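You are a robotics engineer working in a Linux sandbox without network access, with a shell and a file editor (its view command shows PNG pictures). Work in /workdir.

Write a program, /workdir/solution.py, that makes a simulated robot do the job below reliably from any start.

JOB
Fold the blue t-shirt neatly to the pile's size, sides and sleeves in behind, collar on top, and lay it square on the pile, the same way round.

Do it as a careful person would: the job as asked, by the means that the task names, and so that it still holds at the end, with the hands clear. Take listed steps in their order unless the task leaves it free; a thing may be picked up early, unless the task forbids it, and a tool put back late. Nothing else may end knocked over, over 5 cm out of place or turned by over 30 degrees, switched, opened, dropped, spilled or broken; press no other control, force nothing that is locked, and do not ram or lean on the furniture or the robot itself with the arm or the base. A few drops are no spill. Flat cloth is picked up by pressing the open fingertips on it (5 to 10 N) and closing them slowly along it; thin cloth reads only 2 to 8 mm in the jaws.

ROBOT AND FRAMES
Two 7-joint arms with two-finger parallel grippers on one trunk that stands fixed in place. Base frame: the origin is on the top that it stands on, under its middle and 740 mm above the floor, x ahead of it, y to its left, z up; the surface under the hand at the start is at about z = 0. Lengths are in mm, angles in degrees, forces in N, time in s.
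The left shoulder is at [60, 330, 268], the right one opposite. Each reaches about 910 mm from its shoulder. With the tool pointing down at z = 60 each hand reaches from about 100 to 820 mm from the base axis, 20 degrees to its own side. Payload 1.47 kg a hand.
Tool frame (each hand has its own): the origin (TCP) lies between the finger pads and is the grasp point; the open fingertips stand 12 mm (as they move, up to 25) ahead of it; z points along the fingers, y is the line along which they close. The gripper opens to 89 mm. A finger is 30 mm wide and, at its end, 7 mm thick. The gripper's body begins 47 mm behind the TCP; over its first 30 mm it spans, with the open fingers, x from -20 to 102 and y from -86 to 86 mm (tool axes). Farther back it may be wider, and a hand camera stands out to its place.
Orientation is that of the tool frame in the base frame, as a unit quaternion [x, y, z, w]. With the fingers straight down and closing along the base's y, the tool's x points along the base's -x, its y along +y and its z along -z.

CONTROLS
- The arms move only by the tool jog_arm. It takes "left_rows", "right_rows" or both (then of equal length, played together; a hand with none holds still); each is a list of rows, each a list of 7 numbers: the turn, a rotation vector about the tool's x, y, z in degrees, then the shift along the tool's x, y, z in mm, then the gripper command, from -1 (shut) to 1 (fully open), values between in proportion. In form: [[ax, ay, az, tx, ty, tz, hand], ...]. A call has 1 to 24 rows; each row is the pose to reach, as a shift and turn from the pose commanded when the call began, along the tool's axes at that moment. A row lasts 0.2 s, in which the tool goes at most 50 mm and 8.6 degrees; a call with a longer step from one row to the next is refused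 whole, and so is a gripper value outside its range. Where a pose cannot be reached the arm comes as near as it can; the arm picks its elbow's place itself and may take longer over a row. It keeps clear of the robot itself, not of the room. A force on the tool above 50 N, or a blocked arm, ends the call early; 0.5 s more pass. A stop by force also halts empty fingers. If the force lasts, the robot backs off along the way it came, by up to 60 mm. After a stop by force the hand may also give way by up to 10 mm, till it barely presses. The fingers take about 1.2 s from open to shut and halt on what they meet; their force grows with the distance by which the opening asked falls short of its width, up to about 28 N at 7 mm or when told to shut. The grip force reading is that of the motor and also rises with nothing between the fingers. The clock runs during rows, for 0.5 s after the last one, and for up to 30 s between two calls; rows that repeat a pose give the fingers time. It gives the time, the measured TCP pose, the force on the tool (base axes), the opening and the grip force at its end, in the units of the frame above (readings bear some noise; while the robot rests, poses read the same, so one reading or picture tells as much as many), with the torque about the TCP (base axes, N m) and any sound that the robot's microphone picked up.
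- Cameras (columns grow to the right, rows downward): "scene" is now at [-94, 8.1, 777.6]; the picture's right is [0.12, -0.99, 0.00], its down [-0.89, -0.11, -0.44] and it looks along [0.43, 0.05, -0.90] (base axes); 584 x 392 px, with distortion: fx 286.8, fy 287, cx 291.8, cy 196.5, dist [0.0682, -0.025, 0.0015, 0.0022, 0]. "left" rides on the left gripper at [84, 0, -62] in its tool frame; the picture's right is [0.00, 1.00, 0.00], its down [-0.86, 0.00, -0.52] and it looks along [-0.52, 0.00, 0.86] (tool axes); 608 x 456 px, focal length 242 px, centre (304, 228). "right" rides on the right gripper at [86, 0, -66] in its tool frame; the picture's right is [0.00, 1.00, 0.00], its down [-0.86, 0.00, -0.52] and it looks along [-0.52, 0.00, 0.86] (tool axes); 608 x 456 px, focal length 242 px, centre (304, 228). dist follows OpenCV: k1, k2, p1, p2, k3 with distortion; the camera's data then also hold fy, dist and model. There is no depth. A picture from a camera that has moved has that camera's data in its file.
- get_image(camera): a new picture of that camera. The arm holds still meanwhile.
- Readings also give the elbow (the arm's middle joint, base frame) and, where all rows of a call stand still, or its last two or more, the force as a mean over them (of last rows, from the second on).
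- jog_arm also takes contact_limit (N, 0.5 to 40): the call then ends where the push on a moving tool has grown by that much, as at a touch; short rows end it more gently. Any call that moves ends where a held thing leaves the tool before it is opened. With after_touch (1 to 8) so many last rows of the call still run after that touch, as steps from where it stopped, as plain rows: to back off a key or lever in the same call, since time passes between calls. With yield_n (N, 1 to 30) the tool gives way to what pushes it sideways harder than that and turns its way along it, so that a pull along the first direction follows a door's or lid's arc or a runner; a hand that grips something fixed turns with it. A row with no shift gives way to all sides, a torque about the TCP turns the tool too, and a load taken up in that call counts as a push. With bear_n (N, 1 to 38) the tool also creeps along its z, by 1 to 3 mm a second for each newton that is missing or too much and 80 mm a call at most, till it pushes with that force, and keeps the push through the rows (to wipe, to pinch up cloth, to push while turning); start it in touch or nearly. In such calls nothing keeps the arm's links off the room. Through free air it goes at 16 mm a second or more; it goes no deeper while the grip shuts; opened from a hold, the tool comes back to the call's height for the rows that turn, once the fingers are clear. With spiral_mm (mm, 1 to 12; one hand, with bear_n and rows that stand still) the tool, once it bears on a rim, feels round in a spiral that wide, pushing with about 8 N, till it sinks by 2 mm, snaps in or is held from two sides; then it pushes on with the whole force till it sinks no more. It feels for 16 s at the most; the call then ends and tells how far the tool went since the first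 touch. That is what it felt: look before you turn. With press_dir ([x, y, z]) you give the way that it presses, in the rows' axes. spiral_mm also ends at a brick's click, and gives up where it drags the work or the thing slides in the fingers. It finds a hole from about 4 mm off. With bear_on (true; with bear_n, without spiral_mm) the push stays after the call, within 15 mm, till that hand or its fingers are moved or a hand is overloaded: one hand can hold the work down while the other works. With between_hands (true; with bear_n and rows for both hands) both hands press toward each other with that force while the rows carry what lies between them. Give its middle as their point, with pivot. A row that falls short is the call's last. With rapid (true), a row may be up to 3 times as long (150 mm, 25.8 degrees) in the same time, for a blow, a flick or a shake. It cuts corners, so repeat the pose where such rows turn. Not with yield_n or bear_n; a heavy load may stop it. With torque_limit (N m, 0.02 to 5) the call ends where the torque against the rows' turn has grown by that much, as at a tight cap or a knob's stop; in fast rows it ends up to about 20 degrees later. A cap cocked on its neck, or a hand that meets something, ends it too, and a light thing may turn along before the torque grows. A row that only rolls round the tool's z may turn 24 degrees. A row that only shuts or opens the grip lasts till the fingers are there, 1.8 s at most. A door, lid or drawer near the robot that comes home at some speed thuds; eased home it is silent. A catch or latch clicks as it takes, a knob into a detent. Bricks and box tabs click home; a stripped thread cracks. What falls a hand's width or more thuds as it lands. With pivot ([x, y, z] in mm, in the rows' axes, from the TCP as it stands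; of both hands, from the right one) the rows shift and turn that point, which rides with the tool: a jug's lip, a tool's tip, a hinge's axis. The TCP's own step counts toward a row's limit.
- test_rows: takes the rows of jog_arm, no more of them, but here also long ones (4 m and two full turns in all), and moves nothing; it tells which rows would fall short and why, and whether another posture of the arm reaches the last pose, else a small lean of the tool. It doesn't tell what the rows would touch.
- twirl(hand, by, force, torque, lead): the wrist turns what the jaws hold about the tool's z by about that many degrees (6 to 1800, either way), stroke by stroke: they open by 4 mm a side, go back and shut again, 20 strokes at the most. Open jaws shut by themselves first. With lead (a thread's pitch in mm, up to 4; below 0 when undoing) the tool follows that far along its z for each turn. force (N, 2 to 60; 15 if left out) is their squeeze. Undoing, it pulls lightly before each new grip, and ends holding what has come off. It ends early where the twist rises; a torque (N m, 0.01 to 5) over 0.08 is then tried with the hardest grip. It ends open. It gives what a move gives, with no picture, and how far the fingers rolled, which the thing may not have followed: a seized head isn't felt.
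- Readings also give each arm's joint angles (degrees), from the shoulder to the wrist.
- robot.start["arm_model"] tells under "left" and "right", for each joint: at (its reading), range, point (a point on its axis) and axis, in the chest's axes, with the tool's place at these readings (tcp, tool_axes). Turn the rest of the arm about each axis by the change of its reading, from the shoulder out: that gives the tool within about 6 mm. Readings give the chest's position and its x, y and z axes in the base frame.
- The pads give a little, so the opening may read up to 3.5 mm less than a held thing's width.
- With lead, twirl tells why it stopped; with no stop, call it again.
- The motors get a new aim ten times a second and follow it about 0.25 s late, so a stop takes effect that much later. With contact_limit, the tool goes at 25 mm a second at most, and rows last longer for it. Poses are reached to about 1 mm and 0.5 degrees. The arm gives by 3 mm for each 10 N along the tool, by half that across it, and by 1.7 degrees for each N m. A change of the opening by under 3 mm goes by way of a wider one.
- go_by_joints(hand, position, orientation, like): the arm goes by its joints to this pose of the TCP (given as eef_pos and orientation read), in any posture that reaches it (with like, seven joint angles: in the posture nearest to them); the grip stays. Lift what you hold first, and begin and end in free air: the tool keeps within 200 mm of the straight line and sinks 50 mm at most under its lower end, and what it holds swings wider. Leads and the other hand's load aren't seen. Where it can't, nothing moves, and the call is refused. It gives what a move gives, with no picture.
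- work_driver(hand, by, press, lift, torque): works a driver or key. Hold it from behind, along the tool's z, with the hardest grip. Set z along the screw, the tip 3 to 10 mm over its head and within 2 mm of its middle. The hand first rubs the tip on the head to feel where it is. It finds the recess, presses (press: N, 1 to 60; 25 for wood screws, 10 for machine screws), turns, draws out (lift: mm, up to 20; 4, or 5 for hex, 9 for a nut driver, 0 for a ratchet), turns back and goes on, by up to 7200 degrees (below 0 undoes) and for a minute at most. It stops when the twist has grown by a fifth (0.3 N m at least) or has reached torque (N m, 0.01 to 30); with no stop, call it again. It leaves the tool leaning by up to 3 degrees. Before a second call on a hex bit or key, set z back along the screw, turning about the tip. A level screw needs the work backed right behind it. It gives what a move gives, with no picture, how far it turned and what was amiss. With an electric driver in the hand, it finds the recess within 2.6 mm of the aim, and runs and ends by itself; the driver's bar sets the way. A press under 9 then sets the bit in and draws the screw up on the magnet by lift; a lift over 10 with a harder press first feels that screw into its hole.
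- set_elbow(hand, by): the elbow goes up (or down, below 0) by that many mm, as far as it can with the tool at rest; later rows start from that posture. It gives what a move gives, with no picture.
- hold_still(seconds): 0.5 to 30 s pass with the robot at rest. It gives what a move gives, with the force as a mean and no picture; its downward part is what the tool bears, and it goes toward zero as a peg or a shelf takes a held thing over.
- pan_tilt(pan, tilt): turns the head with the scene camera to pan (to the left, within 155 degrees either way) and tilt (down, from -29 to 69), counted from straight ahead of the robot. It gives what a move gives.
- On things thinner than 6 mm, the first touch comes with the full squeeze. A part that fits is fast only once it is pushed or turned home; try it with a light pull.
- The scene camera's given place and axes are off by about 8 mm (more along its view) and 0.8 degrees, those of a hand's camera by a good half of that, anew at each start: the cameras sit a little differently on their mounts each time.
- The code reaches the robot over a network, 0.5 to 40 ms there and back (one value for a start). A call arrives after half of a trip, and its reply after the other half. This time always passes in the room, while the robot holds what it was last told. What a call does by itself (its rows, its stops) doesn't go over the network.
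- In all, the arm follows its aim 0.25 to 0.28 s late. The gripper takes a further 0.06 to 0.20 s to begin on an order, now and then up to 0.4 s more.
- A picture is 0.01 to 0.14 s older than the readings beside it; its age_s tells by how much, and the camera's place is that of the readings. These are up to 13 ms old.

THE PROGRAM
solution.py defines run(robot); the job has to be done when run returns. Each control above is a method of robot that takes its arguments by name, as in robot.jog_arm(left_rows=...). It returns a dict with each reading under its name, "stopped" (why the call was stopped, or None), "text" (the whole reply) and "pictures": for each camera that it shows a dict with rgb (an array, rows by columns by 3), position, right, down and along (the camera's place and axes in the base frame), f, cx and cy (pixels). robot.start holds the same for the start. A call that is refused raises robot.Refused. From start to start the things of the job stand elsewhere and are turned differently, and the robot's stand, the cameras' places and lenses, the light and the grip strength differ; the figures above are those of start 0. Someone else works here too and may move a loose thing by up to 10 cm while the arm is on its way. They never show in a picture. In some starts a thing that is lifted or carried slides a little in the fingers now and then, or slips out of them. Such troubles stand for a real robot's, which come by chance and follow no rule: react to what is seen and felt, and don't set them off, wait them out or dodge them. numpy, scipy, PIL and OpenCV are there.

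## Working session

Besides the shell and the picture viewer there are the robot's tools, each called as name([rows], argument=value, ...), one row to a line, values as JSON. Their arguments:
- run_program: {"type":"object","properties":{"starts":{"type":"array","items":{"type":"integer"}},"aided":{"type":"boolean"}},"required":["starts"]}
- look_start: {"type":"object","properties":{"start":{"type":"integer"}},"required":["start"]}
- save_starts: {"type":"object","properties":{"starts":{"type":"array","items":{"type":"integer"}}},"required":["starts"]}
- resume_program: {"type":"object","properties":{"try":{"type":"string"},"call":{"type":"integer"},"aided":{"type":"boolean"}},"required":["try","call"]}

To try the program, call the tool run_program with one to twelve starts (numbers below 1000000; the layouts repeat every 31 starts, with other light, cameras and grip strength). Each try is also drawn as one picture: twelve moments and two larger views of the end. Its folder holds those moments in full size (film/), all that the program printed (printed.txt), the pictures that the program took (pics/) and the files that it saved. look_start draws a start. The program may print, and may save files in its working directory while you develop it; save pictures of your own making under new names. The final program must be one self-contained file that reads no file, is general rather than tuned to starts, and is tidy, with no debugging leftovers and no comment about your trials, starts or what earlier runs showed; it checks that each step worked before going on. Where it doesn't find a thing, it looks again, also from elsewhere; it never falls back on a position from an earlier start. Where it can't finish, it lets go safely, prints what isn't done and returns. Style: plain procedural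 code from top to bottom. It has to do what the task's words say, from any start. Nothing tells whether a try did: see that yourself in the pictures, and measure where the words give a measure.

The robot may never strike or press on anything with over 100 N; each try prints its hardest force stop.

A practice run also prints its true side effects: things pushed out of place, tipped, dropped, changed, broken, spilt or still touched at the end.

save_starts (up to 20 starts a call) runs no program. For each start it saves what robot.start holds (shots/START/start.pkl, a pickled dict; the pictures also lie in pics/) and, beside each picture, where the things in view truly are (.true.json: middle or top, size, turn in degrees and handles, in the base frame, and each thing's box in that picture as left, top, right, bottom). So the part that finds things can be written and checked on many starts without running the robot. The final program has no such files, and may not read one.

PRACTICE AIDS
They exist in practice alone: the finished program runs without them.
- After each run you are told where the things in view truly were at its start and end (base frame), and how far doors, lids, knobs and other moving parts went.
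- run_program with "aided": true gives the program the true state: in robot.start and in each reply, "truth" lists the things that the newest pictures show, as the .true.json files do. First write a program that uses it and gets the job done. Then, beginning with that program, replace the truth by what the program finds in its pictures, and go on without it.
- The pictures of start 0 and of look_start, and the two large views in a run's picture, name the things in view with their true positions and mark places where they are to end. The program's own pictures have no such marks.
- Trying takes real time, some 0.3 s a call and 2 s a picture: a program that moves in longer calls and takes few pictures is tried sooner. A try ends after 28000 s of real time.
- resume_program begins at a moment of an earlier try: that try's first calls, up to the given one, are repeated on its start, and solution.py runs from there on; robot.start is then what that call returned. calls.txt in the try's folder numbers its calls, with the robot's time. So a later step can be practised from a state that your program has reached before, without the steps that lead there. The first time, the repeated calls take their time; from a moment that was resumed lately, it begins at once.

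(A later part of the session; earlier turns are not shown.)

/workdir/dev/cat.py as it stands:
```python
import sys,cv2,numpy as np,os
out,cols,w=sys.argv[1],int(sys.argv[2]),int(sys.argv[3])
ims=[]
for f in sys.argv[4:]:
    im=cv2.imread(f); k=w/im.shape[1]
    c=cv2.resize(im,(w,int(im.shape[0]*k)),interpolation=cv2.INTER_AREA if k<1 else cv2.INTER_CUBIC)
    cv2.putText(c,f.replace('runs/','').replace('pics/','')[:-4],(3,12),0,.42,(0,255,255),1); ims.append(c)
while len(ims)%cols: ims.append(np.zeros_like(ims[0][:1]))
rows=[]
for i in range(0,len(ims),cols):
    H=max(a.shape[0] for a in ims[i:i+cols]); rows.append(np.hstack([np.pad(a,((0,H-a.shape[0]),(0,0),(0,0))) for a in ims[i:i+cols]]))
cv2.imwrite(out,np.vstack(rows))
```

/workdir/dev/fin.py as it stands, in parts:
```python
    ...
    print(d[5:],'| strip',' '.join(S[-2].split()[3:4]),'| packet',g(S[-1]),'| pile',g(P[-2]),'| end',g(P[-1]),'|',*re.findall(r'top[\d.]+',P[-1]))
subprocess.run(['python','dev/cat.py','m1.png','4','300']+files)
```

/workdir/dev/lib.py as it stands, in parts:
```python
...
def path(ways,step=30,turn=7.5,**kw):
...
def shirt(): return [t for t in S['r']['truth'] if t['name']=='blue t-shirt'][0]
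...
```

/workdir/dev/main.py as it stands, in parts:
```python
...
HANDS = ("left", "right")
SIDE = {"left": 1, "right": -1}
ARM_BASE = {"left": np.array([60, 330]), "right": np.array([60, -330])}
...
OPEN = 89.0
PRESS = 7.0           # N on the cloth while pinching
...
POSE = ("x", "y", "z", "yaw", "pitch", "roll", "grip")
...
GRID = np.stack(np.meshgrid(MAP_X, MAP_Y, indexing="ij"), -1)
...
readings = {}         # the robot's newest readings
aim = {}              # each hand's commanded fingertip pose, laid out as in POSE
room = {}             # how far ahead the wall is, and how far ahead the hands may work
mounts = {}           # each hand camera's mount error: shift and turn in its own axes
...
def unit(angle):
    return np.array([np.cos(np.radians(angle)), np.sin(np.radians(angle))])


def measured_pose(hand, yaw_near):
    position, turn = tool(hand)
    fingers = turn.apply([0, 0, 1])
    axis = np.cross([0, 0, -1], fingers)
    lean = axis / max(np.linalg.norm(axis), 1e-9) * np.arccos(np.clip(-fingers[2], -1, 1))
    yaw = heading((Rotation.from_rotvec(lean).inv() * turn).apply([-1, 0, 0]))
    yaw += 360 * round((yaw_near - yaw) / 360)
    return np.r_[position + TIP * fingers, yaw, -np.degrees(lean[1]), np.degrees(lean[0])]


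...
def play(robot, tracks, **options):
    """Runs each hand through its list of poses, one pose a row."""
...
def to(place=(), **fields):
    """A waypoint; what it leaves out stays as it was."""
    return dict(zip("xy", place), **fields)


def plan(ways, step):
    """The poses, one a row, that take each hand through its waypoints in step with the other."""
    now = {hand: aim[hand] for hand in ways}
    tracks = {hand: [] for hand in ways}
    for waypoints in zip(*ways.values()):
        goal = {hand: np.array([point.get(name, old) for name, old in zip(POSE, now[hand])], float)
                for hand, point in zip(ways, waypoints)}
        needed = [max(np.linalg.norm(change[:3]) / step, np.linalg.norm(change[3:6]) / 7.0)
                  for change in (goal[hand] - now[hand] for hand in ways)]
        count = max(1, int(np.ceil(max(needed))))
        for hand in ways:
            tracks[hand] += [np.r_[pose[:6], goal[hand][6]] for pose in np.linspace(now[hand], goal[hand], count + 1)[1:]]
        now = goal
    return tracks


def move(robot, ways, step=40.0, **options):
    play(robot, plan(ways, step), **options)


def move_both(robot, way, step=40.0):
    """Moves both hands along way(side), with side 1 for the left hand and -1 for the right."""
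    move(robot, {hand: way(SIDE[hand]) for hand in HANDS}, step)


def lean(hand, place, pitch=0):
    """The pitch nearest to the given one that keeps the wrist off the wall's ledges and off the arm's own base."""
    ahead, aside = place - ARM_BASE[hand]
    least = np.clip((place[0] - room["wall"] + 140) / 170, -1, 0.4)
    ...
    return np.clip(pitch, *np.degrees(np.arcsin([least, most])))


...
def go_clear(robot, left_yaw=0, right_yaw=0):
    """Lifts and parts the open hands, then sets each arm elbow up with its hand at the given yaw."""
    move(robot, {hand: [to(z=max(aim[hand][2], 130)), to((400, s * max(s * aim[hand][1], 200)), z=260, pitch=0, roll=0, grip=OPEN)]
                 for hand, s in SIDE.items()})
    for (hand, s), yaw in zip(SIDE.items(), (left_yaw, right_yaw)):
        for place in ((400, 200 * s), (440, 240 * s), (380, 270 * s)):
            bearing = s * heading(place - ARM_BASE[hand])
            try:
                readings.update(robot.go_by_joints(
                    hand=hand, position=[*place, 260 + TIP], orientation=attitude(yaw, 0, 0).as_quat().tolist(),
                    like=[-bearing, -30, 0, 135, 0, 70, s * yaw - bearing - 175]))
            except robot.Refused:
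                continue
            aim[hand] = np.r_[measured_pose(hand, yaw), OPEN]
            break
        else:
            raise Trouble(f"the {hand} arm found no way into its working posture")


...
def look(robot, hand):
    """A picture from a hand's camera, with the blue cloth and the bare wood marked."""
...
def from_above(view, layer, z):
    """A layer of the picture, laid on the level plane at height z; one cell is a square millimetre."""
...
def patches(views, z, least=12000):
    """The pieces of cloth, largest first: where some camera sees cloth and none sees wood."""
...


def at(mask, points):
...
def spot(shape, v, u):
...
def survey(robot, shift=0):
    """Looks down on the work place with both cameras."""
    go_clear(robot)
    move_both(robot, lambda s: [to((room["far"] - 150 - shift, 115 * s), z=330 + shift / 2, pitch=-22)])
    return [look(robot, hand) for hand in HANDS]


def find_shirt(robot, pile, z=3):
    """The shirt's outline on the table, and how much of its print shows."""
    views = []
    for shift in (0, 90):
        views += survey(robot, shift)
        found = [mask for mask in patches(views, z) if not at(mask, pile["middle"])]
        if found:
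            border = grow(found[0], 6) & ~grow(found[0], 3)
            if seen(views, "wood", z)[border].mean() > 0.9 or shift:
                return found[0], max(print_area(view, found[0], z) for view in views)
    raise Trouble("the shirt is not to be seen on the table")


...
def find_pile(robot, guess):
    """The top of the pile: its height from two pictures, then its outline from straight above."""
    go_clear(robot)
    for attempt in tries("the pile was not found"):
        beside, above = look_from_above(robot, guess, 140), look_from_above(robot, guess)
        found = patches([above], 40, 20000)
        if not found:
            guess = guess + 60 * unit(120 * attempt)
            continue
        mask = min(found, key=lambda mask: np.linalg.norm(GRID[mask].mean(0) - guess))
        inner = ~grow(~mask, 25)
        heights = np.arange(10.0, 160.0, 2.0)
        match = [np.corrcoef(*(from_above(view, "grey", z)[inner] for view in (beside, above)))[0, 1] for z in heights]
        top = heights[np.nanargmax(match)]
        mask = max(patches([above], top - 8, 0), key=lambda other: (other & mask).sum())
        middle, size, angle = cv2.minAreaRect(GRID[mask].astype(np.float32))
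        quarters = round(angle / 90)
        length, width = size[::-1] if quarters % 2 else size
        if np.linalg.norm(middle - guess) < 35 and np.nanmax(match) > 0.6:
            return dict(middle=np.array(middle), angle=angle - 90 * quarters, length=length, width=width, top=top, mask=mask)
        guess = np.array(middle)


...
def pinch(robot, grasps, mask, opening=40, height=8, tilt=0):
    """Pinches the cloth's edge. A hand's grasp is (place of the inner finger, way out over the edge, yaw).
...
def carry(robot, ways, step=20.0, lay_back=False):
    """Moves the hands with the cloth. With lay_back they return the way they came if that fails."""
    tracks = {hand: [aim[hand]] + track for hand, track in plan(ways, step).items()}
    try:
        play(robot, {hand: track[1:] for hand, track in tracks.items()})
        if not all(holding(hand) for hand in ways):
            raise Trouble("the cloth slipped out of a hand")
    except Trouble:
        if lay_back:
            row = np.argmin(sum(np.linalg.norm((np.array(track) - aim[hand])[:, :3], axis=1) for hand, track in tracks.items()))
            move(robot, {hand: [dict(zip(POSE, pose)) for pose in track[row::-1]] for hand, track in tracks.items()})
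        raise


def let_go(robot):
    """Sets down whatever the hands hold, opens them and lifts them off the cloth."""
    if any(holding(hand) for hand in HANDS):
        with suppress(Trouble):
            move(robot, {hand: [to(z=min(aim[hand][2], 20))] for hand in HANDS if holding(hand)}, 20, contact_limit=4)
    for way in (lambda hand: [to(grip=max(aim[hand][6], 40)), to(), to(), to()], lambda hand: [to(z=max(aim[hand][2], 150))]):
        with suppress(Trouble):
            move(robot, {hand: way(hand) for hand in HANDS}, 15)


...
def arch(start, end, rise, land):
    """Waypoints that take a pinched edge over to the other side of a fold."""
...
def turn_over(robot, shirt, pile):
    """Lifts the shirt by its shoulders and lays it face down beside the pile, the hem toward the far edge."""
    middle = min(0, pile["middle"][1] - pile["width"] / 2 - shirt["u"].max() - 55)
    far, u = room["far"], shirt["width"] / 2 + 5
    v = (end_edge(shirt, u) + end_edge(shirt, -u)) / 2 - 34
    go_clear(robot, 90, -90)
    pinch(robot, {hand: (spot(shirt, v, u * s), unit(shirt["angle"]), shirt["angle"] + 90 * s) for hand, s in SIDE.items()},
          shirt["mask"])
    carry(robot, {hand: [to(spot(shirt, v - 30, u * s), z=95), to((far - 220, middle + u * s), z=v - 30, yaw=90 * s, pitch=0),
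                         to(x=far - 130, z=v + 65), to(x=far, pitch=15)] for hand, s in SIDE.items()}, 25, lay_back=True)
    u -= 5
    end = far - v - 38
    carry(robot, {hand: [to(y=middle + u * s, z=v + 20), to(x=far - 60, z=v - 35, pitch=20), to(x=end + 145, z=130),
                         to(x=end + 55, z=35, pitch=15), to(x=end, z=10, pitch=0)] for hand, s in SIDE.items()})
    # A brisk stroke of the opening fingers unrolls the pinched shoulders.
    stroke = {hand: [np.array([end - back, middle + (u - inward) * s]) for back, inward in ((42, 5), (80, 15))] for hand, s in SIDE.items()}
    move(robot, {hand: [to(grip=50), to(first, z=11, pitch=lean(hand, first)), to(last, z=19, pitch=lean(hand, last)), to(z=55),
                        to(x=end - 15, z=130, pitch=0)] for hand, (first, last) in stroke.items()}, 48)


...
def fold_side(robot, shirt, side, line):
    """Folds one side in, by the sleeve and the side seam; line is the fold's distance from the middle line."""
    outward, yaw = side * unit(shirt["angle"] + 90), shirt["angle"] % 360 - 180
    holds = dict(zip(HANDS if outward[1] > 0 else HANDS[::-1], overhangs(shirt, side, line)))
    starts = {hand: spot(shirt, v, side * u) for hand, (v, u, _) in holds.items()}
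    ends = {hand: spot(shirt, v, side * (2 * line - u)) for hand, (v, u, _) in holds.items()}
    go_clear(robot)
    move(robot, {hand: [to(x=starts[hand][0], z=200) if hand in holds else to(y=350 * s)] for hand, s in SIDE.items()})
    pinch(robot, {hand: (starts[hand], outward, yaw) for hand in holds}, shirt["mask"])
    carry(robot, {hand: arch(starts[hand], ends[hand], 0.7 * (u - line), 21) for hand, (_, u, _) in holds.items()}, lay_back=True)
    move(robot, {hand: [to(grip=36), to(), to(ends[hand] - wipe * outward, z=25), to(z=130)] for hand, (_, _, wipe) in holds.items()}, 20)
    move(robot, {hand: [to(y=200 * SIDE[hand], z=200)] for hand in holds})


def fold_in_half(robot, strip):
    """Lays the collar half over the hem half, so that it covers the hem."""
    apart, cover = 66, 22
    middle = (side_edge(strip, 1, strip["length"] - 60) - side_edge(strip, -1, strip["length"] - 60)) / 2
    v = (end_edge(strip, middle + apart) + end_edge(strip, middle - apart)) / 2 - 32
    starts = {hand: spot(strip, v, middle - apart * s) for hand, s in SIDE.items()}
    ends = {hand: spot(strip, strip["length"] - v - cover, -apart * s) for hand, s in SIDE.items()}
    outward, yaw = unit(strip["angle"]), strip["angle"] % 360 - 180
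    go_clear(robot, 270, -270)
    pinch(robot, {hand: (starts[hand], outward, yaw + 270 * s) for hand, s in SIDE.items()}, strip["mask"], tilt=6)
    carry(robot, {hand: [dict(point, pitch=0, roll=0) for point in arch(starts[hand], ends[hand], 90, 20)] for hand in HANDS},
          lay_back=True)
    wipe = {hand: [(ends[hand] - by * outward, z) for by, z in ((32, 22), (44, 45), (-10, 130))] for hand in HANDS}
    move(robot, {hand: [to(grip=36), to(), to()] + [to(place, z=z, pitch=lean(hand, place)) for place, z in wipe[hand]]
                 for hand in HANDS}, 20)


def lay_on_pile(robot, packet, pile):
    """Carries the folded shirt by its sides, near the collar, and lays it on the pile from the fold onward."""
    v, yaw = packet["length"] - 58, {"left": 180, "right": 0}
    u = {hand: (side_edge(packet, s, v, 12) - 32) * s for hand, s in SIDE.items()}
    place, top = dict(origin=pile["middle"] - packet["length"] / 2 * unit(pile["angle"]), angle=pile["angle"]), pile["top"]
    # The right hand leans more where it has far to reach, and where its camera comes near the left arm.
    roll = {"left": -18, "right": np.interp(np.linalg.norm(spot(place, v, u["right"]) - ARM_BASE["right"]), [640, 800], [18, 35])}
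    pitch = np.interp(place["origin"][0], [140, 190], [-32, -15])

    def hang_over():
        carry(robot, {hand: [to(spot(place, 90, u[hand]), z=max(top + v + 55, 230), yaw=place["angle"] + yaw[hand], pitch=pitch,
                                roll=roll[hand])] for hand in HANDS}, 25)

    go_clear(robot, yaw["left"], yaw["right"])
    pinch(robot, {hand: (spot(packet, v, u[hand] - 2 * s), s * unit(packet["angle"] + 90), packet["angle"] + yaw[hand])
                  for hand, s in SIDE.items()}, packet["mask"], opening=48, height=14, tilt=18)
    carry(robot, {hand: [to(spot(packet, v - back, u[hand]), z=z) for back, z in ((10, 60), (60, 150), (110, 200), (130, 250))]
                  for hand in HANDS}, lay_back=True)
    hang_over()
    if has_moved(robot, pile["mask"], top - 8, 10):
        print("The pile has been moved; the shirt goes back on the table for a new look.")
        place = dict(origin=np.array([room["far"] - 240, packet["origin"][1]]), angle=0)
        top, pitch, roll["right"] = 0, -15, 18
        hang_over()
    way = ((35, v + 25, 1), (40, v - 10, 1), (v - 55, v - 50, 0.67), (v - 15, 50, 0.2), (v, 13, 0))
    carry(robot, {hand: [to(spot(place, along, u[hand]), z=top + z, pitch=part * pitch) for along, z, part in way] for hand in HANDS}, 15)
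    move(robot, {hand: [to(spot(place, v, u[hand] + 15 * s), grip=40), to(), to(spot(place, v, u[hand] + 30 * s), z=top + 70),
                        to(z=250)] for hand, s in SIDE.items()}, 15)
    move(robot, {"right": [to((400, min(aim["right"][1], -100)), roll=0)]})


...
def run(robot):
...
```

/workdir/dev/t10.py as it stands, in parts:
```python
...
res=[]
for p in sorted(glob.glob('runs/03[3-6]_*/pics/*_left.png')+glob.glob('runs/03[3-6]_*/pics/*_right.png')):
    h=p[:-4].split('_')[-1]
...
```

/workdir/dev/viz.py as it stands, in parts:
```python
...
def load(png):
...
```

```bash
cd /workdir && python - <<'EOF'
s=open('dev/main.py').read()
def rep(a,b):
    global s
    assert s.count(a)==1,(s.count(a),a)
    s=s.replace(a,b)
rep('''    move(robot, {hand: [to(z=max(aim[hand][2], 130)), to((400, s * max(s * aim[hand][1], 200)), z=260, pitch=0, roll=0, grip=OPEN)]
                 for hand, s in SIDE.items()})''',
'''    move_both(robot, lambda hand, s: [to(z=max(aim[hand][2], 130)),
                                      to((400, s * max(s * aim[hand][1], 200)), z=260, pitch=0, roll=0, grip=OPEN)])''')
rep('''    """Moves both hands along way(side), with side 1 for the left hand and -1 for the right."""
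    move(robot, {hand: way(SIDE[hand]) for hand in HANDS}, step)''',
'''    """Moves both hands along way(hand, side), with side 1 for the left hand and -1 for the right."""
    move(robot, {hand: way(hand, side) for hand, side in SIDE.items()}, step)''')
rep('''move_both(robot, lambda s: [to((room["far"]''','''move_both(robot, lambda _, s: [to((room["far"]''')
rep('''            tracks[hand] += [np.r_[pose[:6], goal[hand][6]] for pose in np.linspace(now[hand], goal[hand], count + 1)[1:]]''',
'''            poses = np.linspace(now[hand], goal[hand], count + 1)[1:]
            tracks[hand] += [np.r_[pose[:6], goal[hand][6]] for pose in poses]''')
rep('''            return dict(middle=np.array(middle), angle=angle - 90 * quarters, length=length, width=width, top=top, mask=mask)''',
'''            return dict(middle=np.array(middle), angle=angle - 90 * quarters, length=length, width=width, top=top,
                        mask=mask)''')
rep('''            row = np.argmin(sum(np.linalg.norm((np.array(track) - aim[hand])[:, :3], axis=1) for hand, track in tracks.items()))
            move(robot, {hand: [dict(zip(POSE, pose)) for pose in track[row::-1]] for hand, track in tracks.items()})''',
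'''            row = np.argmin(sum(np.linalg.norm((tracks[hand] - aim[hand])[:, :3], axis=1) for hand in ways))
            move(robot, {hand: [dict(zip(POSE, pose)) for pose in tracks[hand][row::-1]] for hand in ways})''')
rep('''    tracks = {hand: [aim[hand]] + track for hand, track in plan(ways, step).items()}''',
'''    tracks = {hand: np.array([aim[hand], *track]) for hand, track in plan(ways, step).items()}''')
rep('''    for way in (lambda hand: [to(grip=max(aim[hand][6], 40)), to(), to(), to()], lambda hand: [to(z=max(aim[hand][2], 150))]):
        with suppress(Trouble):
            move(robot, {hand: way(hand) for hand in HANDS}, 15)''',
'''    with suppress(Trouble):
        move_both(robot, lambda hand, _: [to(grip=max(aim[hand][6], 40)), to(), to(), to()])
    with suppress(Trouble):
        move_both(robot, lambda hand, _: [to(z=max(aim[hand][2], 150))], 15)''')
rep('''    carry(robot, {hand: [to(spot(shirt, v - 30, u * s), z=95), to((far - 220, middle + u * s), z=v - 30, yaw=90 * s, pitch=0),
                         to(x=far - 130, z=v + 65), to(x=far, pitch=15)] for hand, s in SIDE.items()}, 25, lay_back=True)''',
'''    carry(robot, {hand: [to(spot(shirt, v - 30, u * s), z=95),
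                         to((far - 220, middle + u * s), z=v - 30, yaw=90 * s, pitch=0),
                         to(x=far - 130, z=v + 65), to(x=far, pitch=15)]
                  for hand, s in SIDE.items()}, 25, lay_back=True)''')
rep('''    stroke = {hand: [np.array([end - back, middle + (u - inward) * s]) for back, inward in ((42, 5), (80, 15))] for hand, s in SIDE.items()}
    move(robot, {hand: [to(grip=50), to(first, z=11, pitch=lean(hand, first)), to(last, z=19, pitch=lean(hand, last)), to(z=55),
                        to(x=end - 15, z=130, pitch=0)] for hand, (first, last) in stroke.items()}, 48)''',
'''    stroke = {hand: np.array([[end - 42, middle + (u - 5) * s], [end - 80, middle + (u - 15) * s]])
              for hand, s in SIDE.items()}
    move(robot, {hand: [to(grip=50), to(first, z=11, pitch=lean(hand, first)), to(last, z=19, pitch=lean(hand, last)),
                        to(z=55), to(x=end - 15, z=130, pitch=0)] for hand, (first, last) in stroke.items()}, 48)''')
rep('''    carry(robot, {hand: arch(starts[hand], ends[hand], 0.7 * (u - line), 21) for hand, (_, u, _) in holds.items()}, lay_back=True)
    move(robot, {hand: [to(grip=36), to(), to(ends[hand] - wipe * outward, z=25), to(z=130)] for hand, (_, _, wipe) in holds.items()}, 20)''',
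'''    carry(robot, {hand: arch(starts[hand], ends[hand], 0.7 * (u - line), 21) for hand, (_, u, _) in holds.items()},
          lay_back=True)
    move(robot, {hand: [to(grip=36), to(), to(ends[hand] - wipe * outward, z=25), to(z=130)]
                 for hand, (_, _, wipe) in holds.items()}, 20)''')
rep('''    carry(robot, {hand: [dict(point, pitch=0, roll=0) for point in arch(starts[hand], ends[hand], 90, 20)] for hand in HANDS},
          lay_back=True)''',
'''    carry(robot, {hand: [dict(point, pitch=0, roll=0) for point in arch(starts[hand], ends[hand], 90, 20)]
                  for hand in HANDS}, lay_back=True)''')
rep('''    roll = {"left": -18, "right": np.interp(np.linalg.norm(spot(place, v, u["right"]) - ARM_BASE["right"]), [640, 800], [18, 35])}''',
'''    reach = np.linalg.norm(spot(place, v, u["right"]) - ARM_BASE["right"])
    roll = {"left": -18, "right": np.interp(reach, [640, 800], [18, 35])}''')
rep('''    place, top = dict(origin=pile["middle"] - packet["length"] / 2 * unit(pile["angle"]), angle=pile["angle"]), pile["top"]''',
'''    place = dict(origin=pile["middle"] - packet["length"] / 2 * unit(pile["angle"]), angle=pile["angle"])
    top = pile["top"]''')
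rep('''        carry(robot, {hand: [to(spot(place, 90, u[hand]), z=max(top + v + 55, 230), yaw=place["angle"] + yaw[hand], pitch=pitch,
                                roll=roll[hand])] for hand in HANDS}, 25)''',
'''        carry(robot, {hand: [to(spot(place, 90, u[hand]), z=max(top + v + 55, 230), yaw=place["angle"] + yaw[hand],
                                pitch=pitch, roll=roll[hand])] for hand in HANDS}, 25)''')
rep('''    carry(robot, {hand: [to(spot(packet, v - back, u[hand]), z=z) for back, z in ((10, 60), (60, 150), (110, 200), (130, 250))]
                  for hand in HANDS}, lay_back=True)''',
'''    rise = ((10, 60), (60, 150), (110, 200), (130, 250))
    carry(robot, {hand: [to(spot(packet, v - back, u[hand]), z=z) for back, z in rise] for hand in HANDS}, lay_back=True)''')
rep('''    way = ((35, v + 25, 1), (40, v - 10, 1), (v - 55, v - 50, 0.67), (v - 15, 50, 0.2), (v, 13, 0))
    carry(robot, {hand: [to(spot(place, along, u[hand]), z=top + z, pitch=part * pitch) for along, z, part in way] for hand in HANDS}, 15)
    move(robot, {hand: [to(spot(place, v, u[hand] + 15 * s), grip=40), to(), to(spot(place, v, u[hand] + 30 * s), z=top + 70),
                        to(z=250)] for hand, s in SIDE.items()}, 15)''',
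'''    descent = ((35, v + 25, 1), (40, v - 10, 1), (v - 55, v - 50, 0.67), (v - 15, 50, 0.2), (v, 13, 0))
    carry(robot, {hand: [to(spot(place, along, u[hand]), z=top + z, pitch=part * pitch) for along, z, part in descent]
                  for hand in HANDS}, 15)
    move_both(robot, lambda hand, s: [to(spot(place, v, u[hand] + 15 * s), grip=40), to(),
                                      to(spot(place, v, u[hand] + 30 * s), z=top + 70), to(z=250)], 15)''')
open('dev/main.py','w').write(s)
EOF
awk 'length>121 {print FNR": "length": "$0}' dev/main.py; python -m pyflakes dev/main.py 2>&1 | head; sed -n '445,700p' dev/main.py
```

```text
338: 123:     """The sleeve and the side seam, as far as they stand out past the fold line: v and u to pinch, and how far to wipe."""
466: 123:         play(robot, {hand: [aim[hand] - part * closing[hand] for part in (0.2, 0.4, 0.6, 0.8, 1, 1, 1)] for hand in hands},
521: 124:     pinch(robot, {hand: (spot(shirt, v, u * s), unit(shirt["angle"]), shirt["angle"] + 90 * s) for hand, s in SIDE.items()},
python3.13: No module named pyflakes

def pinch(robot, grasps, mask, opening=40, height=8, tilt=0):
    """Pinches the cloth's edge. A hand's grasp is (place of the inner finger, way out over the edge, yaw).

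    The tilt brings the outer finger down to the table when the inner one stands on several layers.
    """
    def above(hand, z, aside=0):
        place, outward, yaw = grasps[hand]
        place = place + outward * (opening / 2 + aside)
        pitch = lean(hand, place, -tilt * outward[0])
        back = max(z - 50, 0) * np.tan(np.radians(pitch))
        return to(place - [back, 0], z=z, yaw=yaw, pitch=pitch, roll=-tilt * outward[1], grip=opening)

    hands = list(grasps)
    move(robot, {hand: [above(hand, 130, tilt), above(hand, height + 35)] for hand in hands})
    if has_moved(robot, mask, 1, height + 2):
        raise Trouble("the shirt has been moved")
    for attempt in tries("a pinch took no cloth"):
        move(robot, {hand: [above(hand, height)] for hand in hands})
        play(robot, {hand: [aim[hand]] * 3 for hand in hands}, bear_n=PRESS + attempt)
        closing = {hand: np.r_[grasps[hand][1] * opening / 2, 0, 0, 0, 0, opening] for hand in hands}
        play(robot, {hand: [aim[hand] - part * closing[hand] for part in (0.2, 0.4, 0.6, 0.8, 1, 1, 1)] for hand in hands},
             bear_n=PRESS + attempt)
        hands = [hand for hand in grasps if not holding(hand)]
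        if not hands:
            return
        tilt, opening = min(tilt + 5, 20), opening + 4
        move(robot, {hand: [to(z=height + 25), above(hand, height + 25), to(), to()] for hand in hands}, 15)


def carry(robot, ways, step=20.0, lay_back=False):
    """Moves the hands with the cloth. With lay_back they return the way they came if that fails."""
    tracks = {hand: np.array([aim[hand], *track]) for hand, track in plan(ways, step).items()}
    try:
        play(robot, {hand: track[1:] for hand, track in tracks.items()})
        if not all(holding(hand) for hand in ways):
            raise Trouble("the cloth slipped out of a hand")
    except Trouble:
        if lay_back:
            row = np.argmin(sum(np.linalg.norm((tracks[hand] - aim[hand])[:, :3], axis=1) for hand in ways))
            move(robot, {hand: [dict(zip(POSE, pose)) for pose in tracks[hand][row::-1]] for hand in ways})
        raise


def let_go(robot):
    """Sets down whatever the hands hold, opens them and lifts them off the cloth."""
    if any(holding(hand) for hand in HANDS):
        with suppress(Trouble):
            move(robot, {hand: [to(z=min(aim[hand][2], 20))] for hand in HANDS if holding(hand)}, 20, contact_limit=4)
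    with suppress(Trouble):
        move_both(robot, lambda hand, _: [to(grip=max(aim[hand][6], 40)), to(), to(), to()])
    with suppress(Trouble):
        move_both(robot, lambda hand, _: [to(z=max(aim[hand][2], 150))], 15)


def try_to(robot, action, *arguments):
    """Runs one handling step. On trouble the hands let go, and the next look shows what came of it."""
    try:
        action(robot, *arguments)
    except (Trouble, robot.Refused) as trouble:
        print(f"Trouble in {action.__name__}: {trouble}")
        let_go(robot)


def arch(start, end, rise, land):
    """Waypoints that take a pinched edge over to the other side of a fold."""
    return [to(start + (end - start) * (1 - np.cos(turn)) / 2, z=2 + rise * np.sin(turn) + (land - 2) * turn / np.pi)
            for turn in np.linspace(0, np.pi, 13)[1:]]


def turn_over(robot, shirt, pile):
    """Lifts the shirt by its shoulders and lays it face down beside the pile, the hem toward the far edge."""
    middle = min(0, pile["middle"][1] - pile["width"] / 2 - shirt["u"].max() - 55)
    far, u = room["far"], shirt["width"] / 2 + 5
    v = (end_edge(shirt, u) + end_edge(shirt, -u)) / 2 - 34
    go_clear(robot, 90, -90)
    pinch(robot, {hand: (spot(shirt, v, u * s), unit(shirt["angle"]), shirt["angle"] + 90 * s) for hand, s in SIDE.items()},
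          shirt["mask"])
    carry(robot, {hand: [to(spot(shirt, v - 30, u * s), z=95),
                         to((far - 220, middle + u * s), z=v - 30, yaw=90 * s, pitch=0),
                         to(x=far - 130, z=v + 65), to(x=far, pitch=15)]
                  for hand, s in SIDE.items()}, 25, lay_back=True)
    u -= 5
    end = far - v - 38
    carry(robot, {hand: [to(y=middle + u * s, z=v + 20), to(x=far - 60, z=v - 35, pitch=20), to(x=end + 145, z=130),
                         to(x=end + 55, z=35, pitch=15), to(x=end, z=10, pitch=0)] for hand, s in SIDE.items()})
    # A brisk stroke of the opening fingers unrolls the pinched shoulders.
    stroke = {hand: np.array([[end - 42, middle + (u - 5) * s], [end - 80, middle + (u - 15) * s]])
              for hand, s in SIDE.items()}
    move(robot, {hand: [to(grip=50), to(first, z=11, pitch=lean(hand, first)), to(last, z=19, pitch=lean(hand, last)),
                        to(z=55), to(x=end - 15, z=130, pitch=0)] for hand, (first, last) in stroke.items()}, 48)


def smooth_collar(robot, shirt, length, height):
    """Strokes a collar that lies folded back outward, while the other hand holds the shirt down."""
    yaw = shirt["angle"] % 360 - 180
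    hold, start = spot(shirt, 45, 0), spot(shirt, length - 190, 0)
    go_clear(robot, 180, 0)
    move(robot, {"left": [to((hold[0], 130), z=200, yaw=yaw + 180), to(hold, z=80), to(z=0)]})
    play(robot, {"left": [aim["left"]] * 4}, bear_n=8, bear_on=True)
    move(robot, {"right": [to((start[0], start[1] - 100), z=150, yaw=yaw), to(start, z=80, grip=80), to(z=height)]})
    try:
        move(robot, {"right": [to(spot(shirt, length + 10, 0))]}, 20, contact_limit=4)
    except Trouble:
        move(robot, {"right": [to(start)]}, 20)    # going back frees a finger that has caught
    move(robot, {"right": [to(z=70), to(spot(shirt, length - 90, 0), z=130), to((300, -200))]})


def fold_side(robot, shirt, side, line):
    """Folds one side in, by the sleeve and the side seam; line is the fold's distance from the middle line."""
    outward, yaw = side * unit(shirt["angle"] + 90), shirt["angle"] % 360 - 180
    holds = dict(zip(HANDS if outward[1] > 0 else HANDS[::-1], overhangs(shirt, side, line)))
    starts = {hand: spot(shirt, v, side * u) for hand, (v, u, _) in holds.items()}
    ends = {hand: spot(shirt, v, side * (2 * line - u)) for hand, (v, u, _) in holds.items()}
    go_clear(robot)
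    move(robot, {hand: [to(x=starts[hand][0], z=200) if hand in holds else to(y=350 * s)] for hand, s in SIDE.items()})
    pinch(robot, {hand: (starts[hand], outward, yaw) for hand in holds}, shirt["mask"])
    carry(robot, {hand: arch(starts[hand], ends[hand], 0.7 * (u - line), 21) for hand, (_, u, _) in holds.items()},
          lay_back=True)
    move(robot, {hand: [to(grip=36), to(), to(ends[hand] - wipe * outward, z=25), to(z=130)]
                 for hand, (_, _, wipe) in holds.items()}, 20)
    move(robot, {hand: [to(y=200 * SIDE[hand], z=200)] for hand in holds})


def fold_in_half(robot, strip):
    """Lays the collar half over the hem half, so that it covers the hem."""
    apart, cover = 66, 22
    middle = (side_edge(strip, 1, strip["length"] - 60) - side_edge(strip, -1, strip["length"] - 60)) / 2
    v = (end_edge(strip, middle + apart) + end_edge(strip, middle - apart)) / 2 - 32
    starts = {hand: spot(strip, v, middle - apart * s) for hand, s in SIDE.items()}
    ends = {hand: spot(strip, strip["length"] - v - cover, -apart * s) for hand, s in SIDE.items()}
    outward, yaw = unit(strip["angle"]), strip["angle"] % 360 - 180
    go_clear(robot, 270, -270)
    pinch(robot, {hand: (starts[hand], outward, yaw + 270 * s) for hand, s in SIDE.items()}, strip["mask"], tilt=6)
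    carry(robot, {hand: [dict(point, pitch=0, roll=0) for point in arch(starts[hand], ends[hand], 90, 20)]
                  for hand in HANDS}, lay_back=True)
    wipe = {hand: [(ends[hand] - by * outward, z) for by, z in ((32, 22), (44, 45), (-10, 130))] for hand in HANDS}
    move(robot, {hand: [to(grip=36), to(), to()] + [to(place, z=z, pitch=lean(hand, place)) for place, z in wipe[hand]]
                 for hand in HANDS}, 20)


def lay_on_pile(robot, packet, pile):
    """Carries the folded shirt by its sides, near the collar, and lays it on the pile from the fold onward."""
    v, yaw = packet["length"] - 58, {"left": 180, "right": 0}
    u = {hand: (side_edge(packet, s, v, 12) - 32) * s for hand, s in SIDE.items()}
    place = dict(origin=pile["middle"] - packet["length"] / 2 * unit(pile["angle"]), angle=pile["angle"])
    top = pile["top"]
    # The right hand leans more where it has far to reach, and where its camera comes near the left arm.
    reach = np.linalg.norm(spot(place, v, u["right"]) - ARM_BASE["right"])
    roll = {"left": -18, "right": np.interp(reach, [640, 800], [18, 35])}
    pitch = np.interp(place["origin"][0], [140, 190], [-32, -15])

    def hang_over():
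        carry(robot, {hand: [to(spot(place, 90, u[hand]), z=max(top + v + 55, 230), yaw=place["angle"] + yaw[hand],
                                pitch=pitch, roll=roll[hand])] for hand in HANDS}, 25)

    go_clear(robot, yaw["left"], yaw["right"])
    pinch(robot, {hand: (spot(packet, v, u[hand] - 2 * s), s * unit(packet["angle"] + 90), packet["angle"] + yaw[hand])
                  for hand, s in SIDE.items()}, packet["mask"], opening=48, height=14, tilt=18)
    rise = ((10, 60), (60, 150), (110, 200), (130, 250))
    carry(robot, {hand: [to(spot(packet, v - back, u[hand]), z=z) for back, z in rise] for hand in HANDS}, lay_back=True)
    hang_over()
    if has_moved(robot, pile["mask"], top - 8, 10):
        print("The pile has been moved; the shirt goes back on the table for a new look.")
        place = dict(origin=np.array([room["far"] - 240, packet["origin"][1]]), angle=0)
        top, pitch, roll["right"] = 0, -15, 18
        hang_over()
    descent = ((35, v + 25, 1), (40, v - 10, 1), (v - 55, v - 50, 0.67), (v - 15, 50, 0.2), (v, 13, 0))
    carry(robot, {hand: [to(spot(place, along, u[hand]), z=top + z, pitch=part * pitch) for along, z, part in descent]
                  for hand in HANDS}, 15)
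    move_both(robot, lambda hand, s: [to(spot(place, v, u[hand] + 15 * s), grip=40), to(),
                                      to(spot(place, v, u[hand] + 30 * s), z=top + 70), to(z=250)], 15)
    move(robot, {"right": [to((400, min(aim["right"][1], -100)), roll=0)]})


# ---------------------------------------------------------------- the job

def fold_and_stack(robot):
    # Turn the shirt face down.
    for _ in tries("the shirt could not be turned face down, and is not folded"):
        mask, whole_print, pile_place = first_look(robot)
        pile = find_pile(robot, pile_place)
        flat = measure(mask, collar_direction(mask))
        try_to(robot, turn_over, flat, pile)
        mask, print_shown = find_shirt(robot, pile)
        if print_shown <= 0.2 * whole_print:
            break

    # Make it lie at its full length.
    shirt, allowed = measure(mask, 180), 22
    if shirt["area"] < 0.7 * flat["area"]:
        raise Trouble("the shirt lies crumpled, and is not folded")
    attempts = tries("the shirt does not lie flat, and is not folded")
    while min(end_edge(shirt, 50, 12), end_edge(shirt, -50, 12)) < flat["length"] - allowed:
        try_to(robot, smooth_collar, shirt, flat["length"], (9, 6, 13, 8)[next(attempts)])
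        shirt = measure(find_shirt(robot, pile)[0], 180)
        allowed += 5

    # Fold the sides and sleeves in, to the pile's width.
    line = pile["width"] / 2 + 2
    for side in (-1, 1):
        attempts = tries("a side of the shirt is not folded in")
        while overhangs(shirt, side, line):
            next(attempts)
            try_to(robot, fold_side, shirt, side, line)
            shirt = measure(find_shirt(robot, pile)[0], shirt["angle"], known=(-side, shirt["edges"][-side]))

    # Fold it in half, collar on top.
    mask = shirt["mask"]
    for _ in tries("the shirt is not folded in half"):
        try_to(robot, fold_in_half, measure(mask, 180, (0.05, 0.85)))
        mask, print_shown = find_shirt(robot, pile, 10)
        packet = measure(mask, 0, (0.1, 0.9))
        if packet["length"] < 0.8 * flat["length"]:
            break

    # Lay it on the pile.
    for _ in tries("the folded shirt is not on the pile"):
        if print_shown < 0.6 * whole_print or size_error(packet, pile) > 45 or packet["area"] < 0.8 * pile["mask"].sum():
            raise Trouble("the shirt is not neatly folded to the pile's size, and is left beside the pile")
        pile = find_pile(robot, pile["middle"])
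        try_to(robot, lay_on_pile, packet, pile)
        stack = find_pile(robot, pile["middle"])
        if stack["top"] > pile["top"] + 10:
            break
        mask, print_shown = find_shirt(robot, stack, 10)
        packet = measure(mask, 0, (0.1, 0.9))
    offset, turn = np.linalg.norm(stack["middle"] - pile["middle"]), abs(stack["angle"] - pile["angle"])
    if offset > 20 or turn > 10 or size_error(stack, pile) > 35:
        raise Trouble("the shirt is on the pile, but not square with it")


def run(robot):
    readings.update(robot.start)
    for hand in HANDS:
        aim[hand] = np.r_[measured_pose(hand, 0), OPEN]
    try:
        fold_and_stack(robot)
        print("The shirt is folded and lies on the pile.")
    except (Trouble, robot.Refused, ValueError) as trouble:
        print("Not done:", trouble)
        let_go(robot)
    with suppress(Trouble, robot.Refused):
        go_clear(robot)
```

```bash
cd /workdir && python - <<'EOF'
s=open('dev/main.py').read()
def rep(a,b):
    global s
    assert s.count(a)==1,(s.count(a),a)
    s=s.replace(a,b)
rep('''if not at(mask, pile["middle"])]''','''if np.linalg.norm(GRID[mask] - pile["middle"], axis=1).min() > 60]''')
rep('''"""The sleeve and the side seam, as far as they stand out past the fold line: v and u to pinch, and how far to wipe."""''',
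    '''"""The sleeve and the side seam, if they stand out past the fold line: v and u to pinch, and how far to wipe."""''')
rep('''        play(robot, {hand: [aim[hand] - part * closing[hand] for part in (0.2, 0.4, 0.6, 0.8, 1, 1, 1)] for hand in hands},
             bear_n=PRESS + attempt)''','''        play(robot, {hand: [aim[hand] - part * closing[hand] for part in (0.2, 0.4, 0.6, 0.8, 1, 1, 1)]
                     for hand in hands}, bear_n=PRESS + attempt)''')
rep('''    pinch(robot, {hand: (spot(shirt, v, u * s), unit(shirt["angle"]), shirt["angle"] + 90 * s) for hand, s in SIDE.items()},
          shirt["mask"])''','''    pinch(robot, {hand: (spot(shirt, v, u * s), unit(shirt["angle"]), shirt["angle"] + 90 * s)
                  for hand, s in SIDE.items()}, shirt["mask"])''')
open('dev/main.py','w').write(s)
EOF
cp dev/main.py solution.py && cp dev/main.py dev/main_v7.py && python - <<'EOF'
import ast,re
src=open('/workdir/solution.py').read(); t=ast.parse(src)
names=[n.name for n in t.body if isinstance(n,(ast.FunctionDef,ast.ClassDef))]+[n.targets[0].id for n in t.body if isinstance(n,ast.Assign) and isinstance(n.targets[0],ast.Name)]
print('unused:',[n for n in names if len(re.findall(r'\b'+n+r'\b',src))<2], 'truth' in src, 'open(' in src, len(src.splitlines()))
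EOF
cat > dev/fin2.py <<'EOF'
import sys, json, glob, subprocess
sys.path.insert(0,'dev')
from main import *
from PIL import Image
mounts.update(left=np.zeros(6),right=np.zeros(6)); readings.update(left_grip_width=89,right_grip_width=89)
class R:
    def __init__(s,p): s.p=p
    def get_image(s,camera):
        j=json.load(open(s.p[:-4]+'.json')); j={k:(np.array(v) if isinstance(v,list) else v) for k,v in j.items()}
        j['rgb']=np.array(Image.open(s.p).convert('RGB')); return dict(pictures={camera:j})
files=[]
def rect(v,z):
    c=v['position'][:2]
    m=min(patches([v],z,15000),key=lambda m:np.linalg.norm(GRID[m].mean(0)-c))
    mid,size,a=cv2.minAreaRect(GRID[m].astype('f4')); q=round(a/90)
    return np.array(mid),(size[::-1] if q%2 else size),a-90*q
for d in sorted(glob.glob(f'runs/{sys.argv[1]}_start*')):
    P=sorted(glob.glob(d+'/pics/*_left.png'))
    end=look(R(P[-1]),'left'); before=look(R(P[-5]),'left')
    m1,s1,a1=rect(end,78); m0,s0,a0=rect(before,48)
    print(d[5:],'pile',np.round(s0).astype(int),'end',np.round(s1).astype(int),'offset',np.round(m1-m0).astype(int),'turn',round(a1-a0,1))
    im=np.dstack([from_above(dict(end,c=end['rgb'][...,k]),'c',78) for k in (2,1,0)]).astype(np.uint8)
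    x,y=int(m0[0]),int(m0[1]+450)
    cv2.imwrite(d+'/end.png',im[x-130:x+130,y-130:y+130][::-1,::-1]); files.append(d+'/end.png')
subprocess.run(['python','dev/cat.py','m1.png','4','300']+files)
EOF
python dev/fin2.py 039
```

```text
unused: ['run'] False False 688
039_start100 pile [192 172] end [189 183] offset [2 8] turn 0.0
039_start101 pile [195 178] end [197 183] offset [-1  0] turn -1.2
039_start102 pile [197 180] end [204 190] offset [2 1] turn -1.2
039_start103 pile [192 175] end [190 172] offset [1 1] turn -0.6
039_start104 pile [194 177] end [194 185] offset [ 1 -2] turn 0.0
039_start105 pile [187 170] end [182 185] offset [1 1] turn 3.1
039_start106 pile [194 176] end [188 187] offset [-2  2] turn 0.1
039_start107 pile [192 175] end [190 180] offset [-4  5] turn 3.6
039_start108 pile [192 175] end [183 186] offset [4 7] turn 0.9
039_start109 pile [194 175] end [186 183] offset [-4  1] turn 0.0
039_start110 pile [191 172] end [188 193] offset [-4 -2] turn -2.5
039_start111 pile [190 173] end [190 183] offset [-2  4] turn -0.7
```

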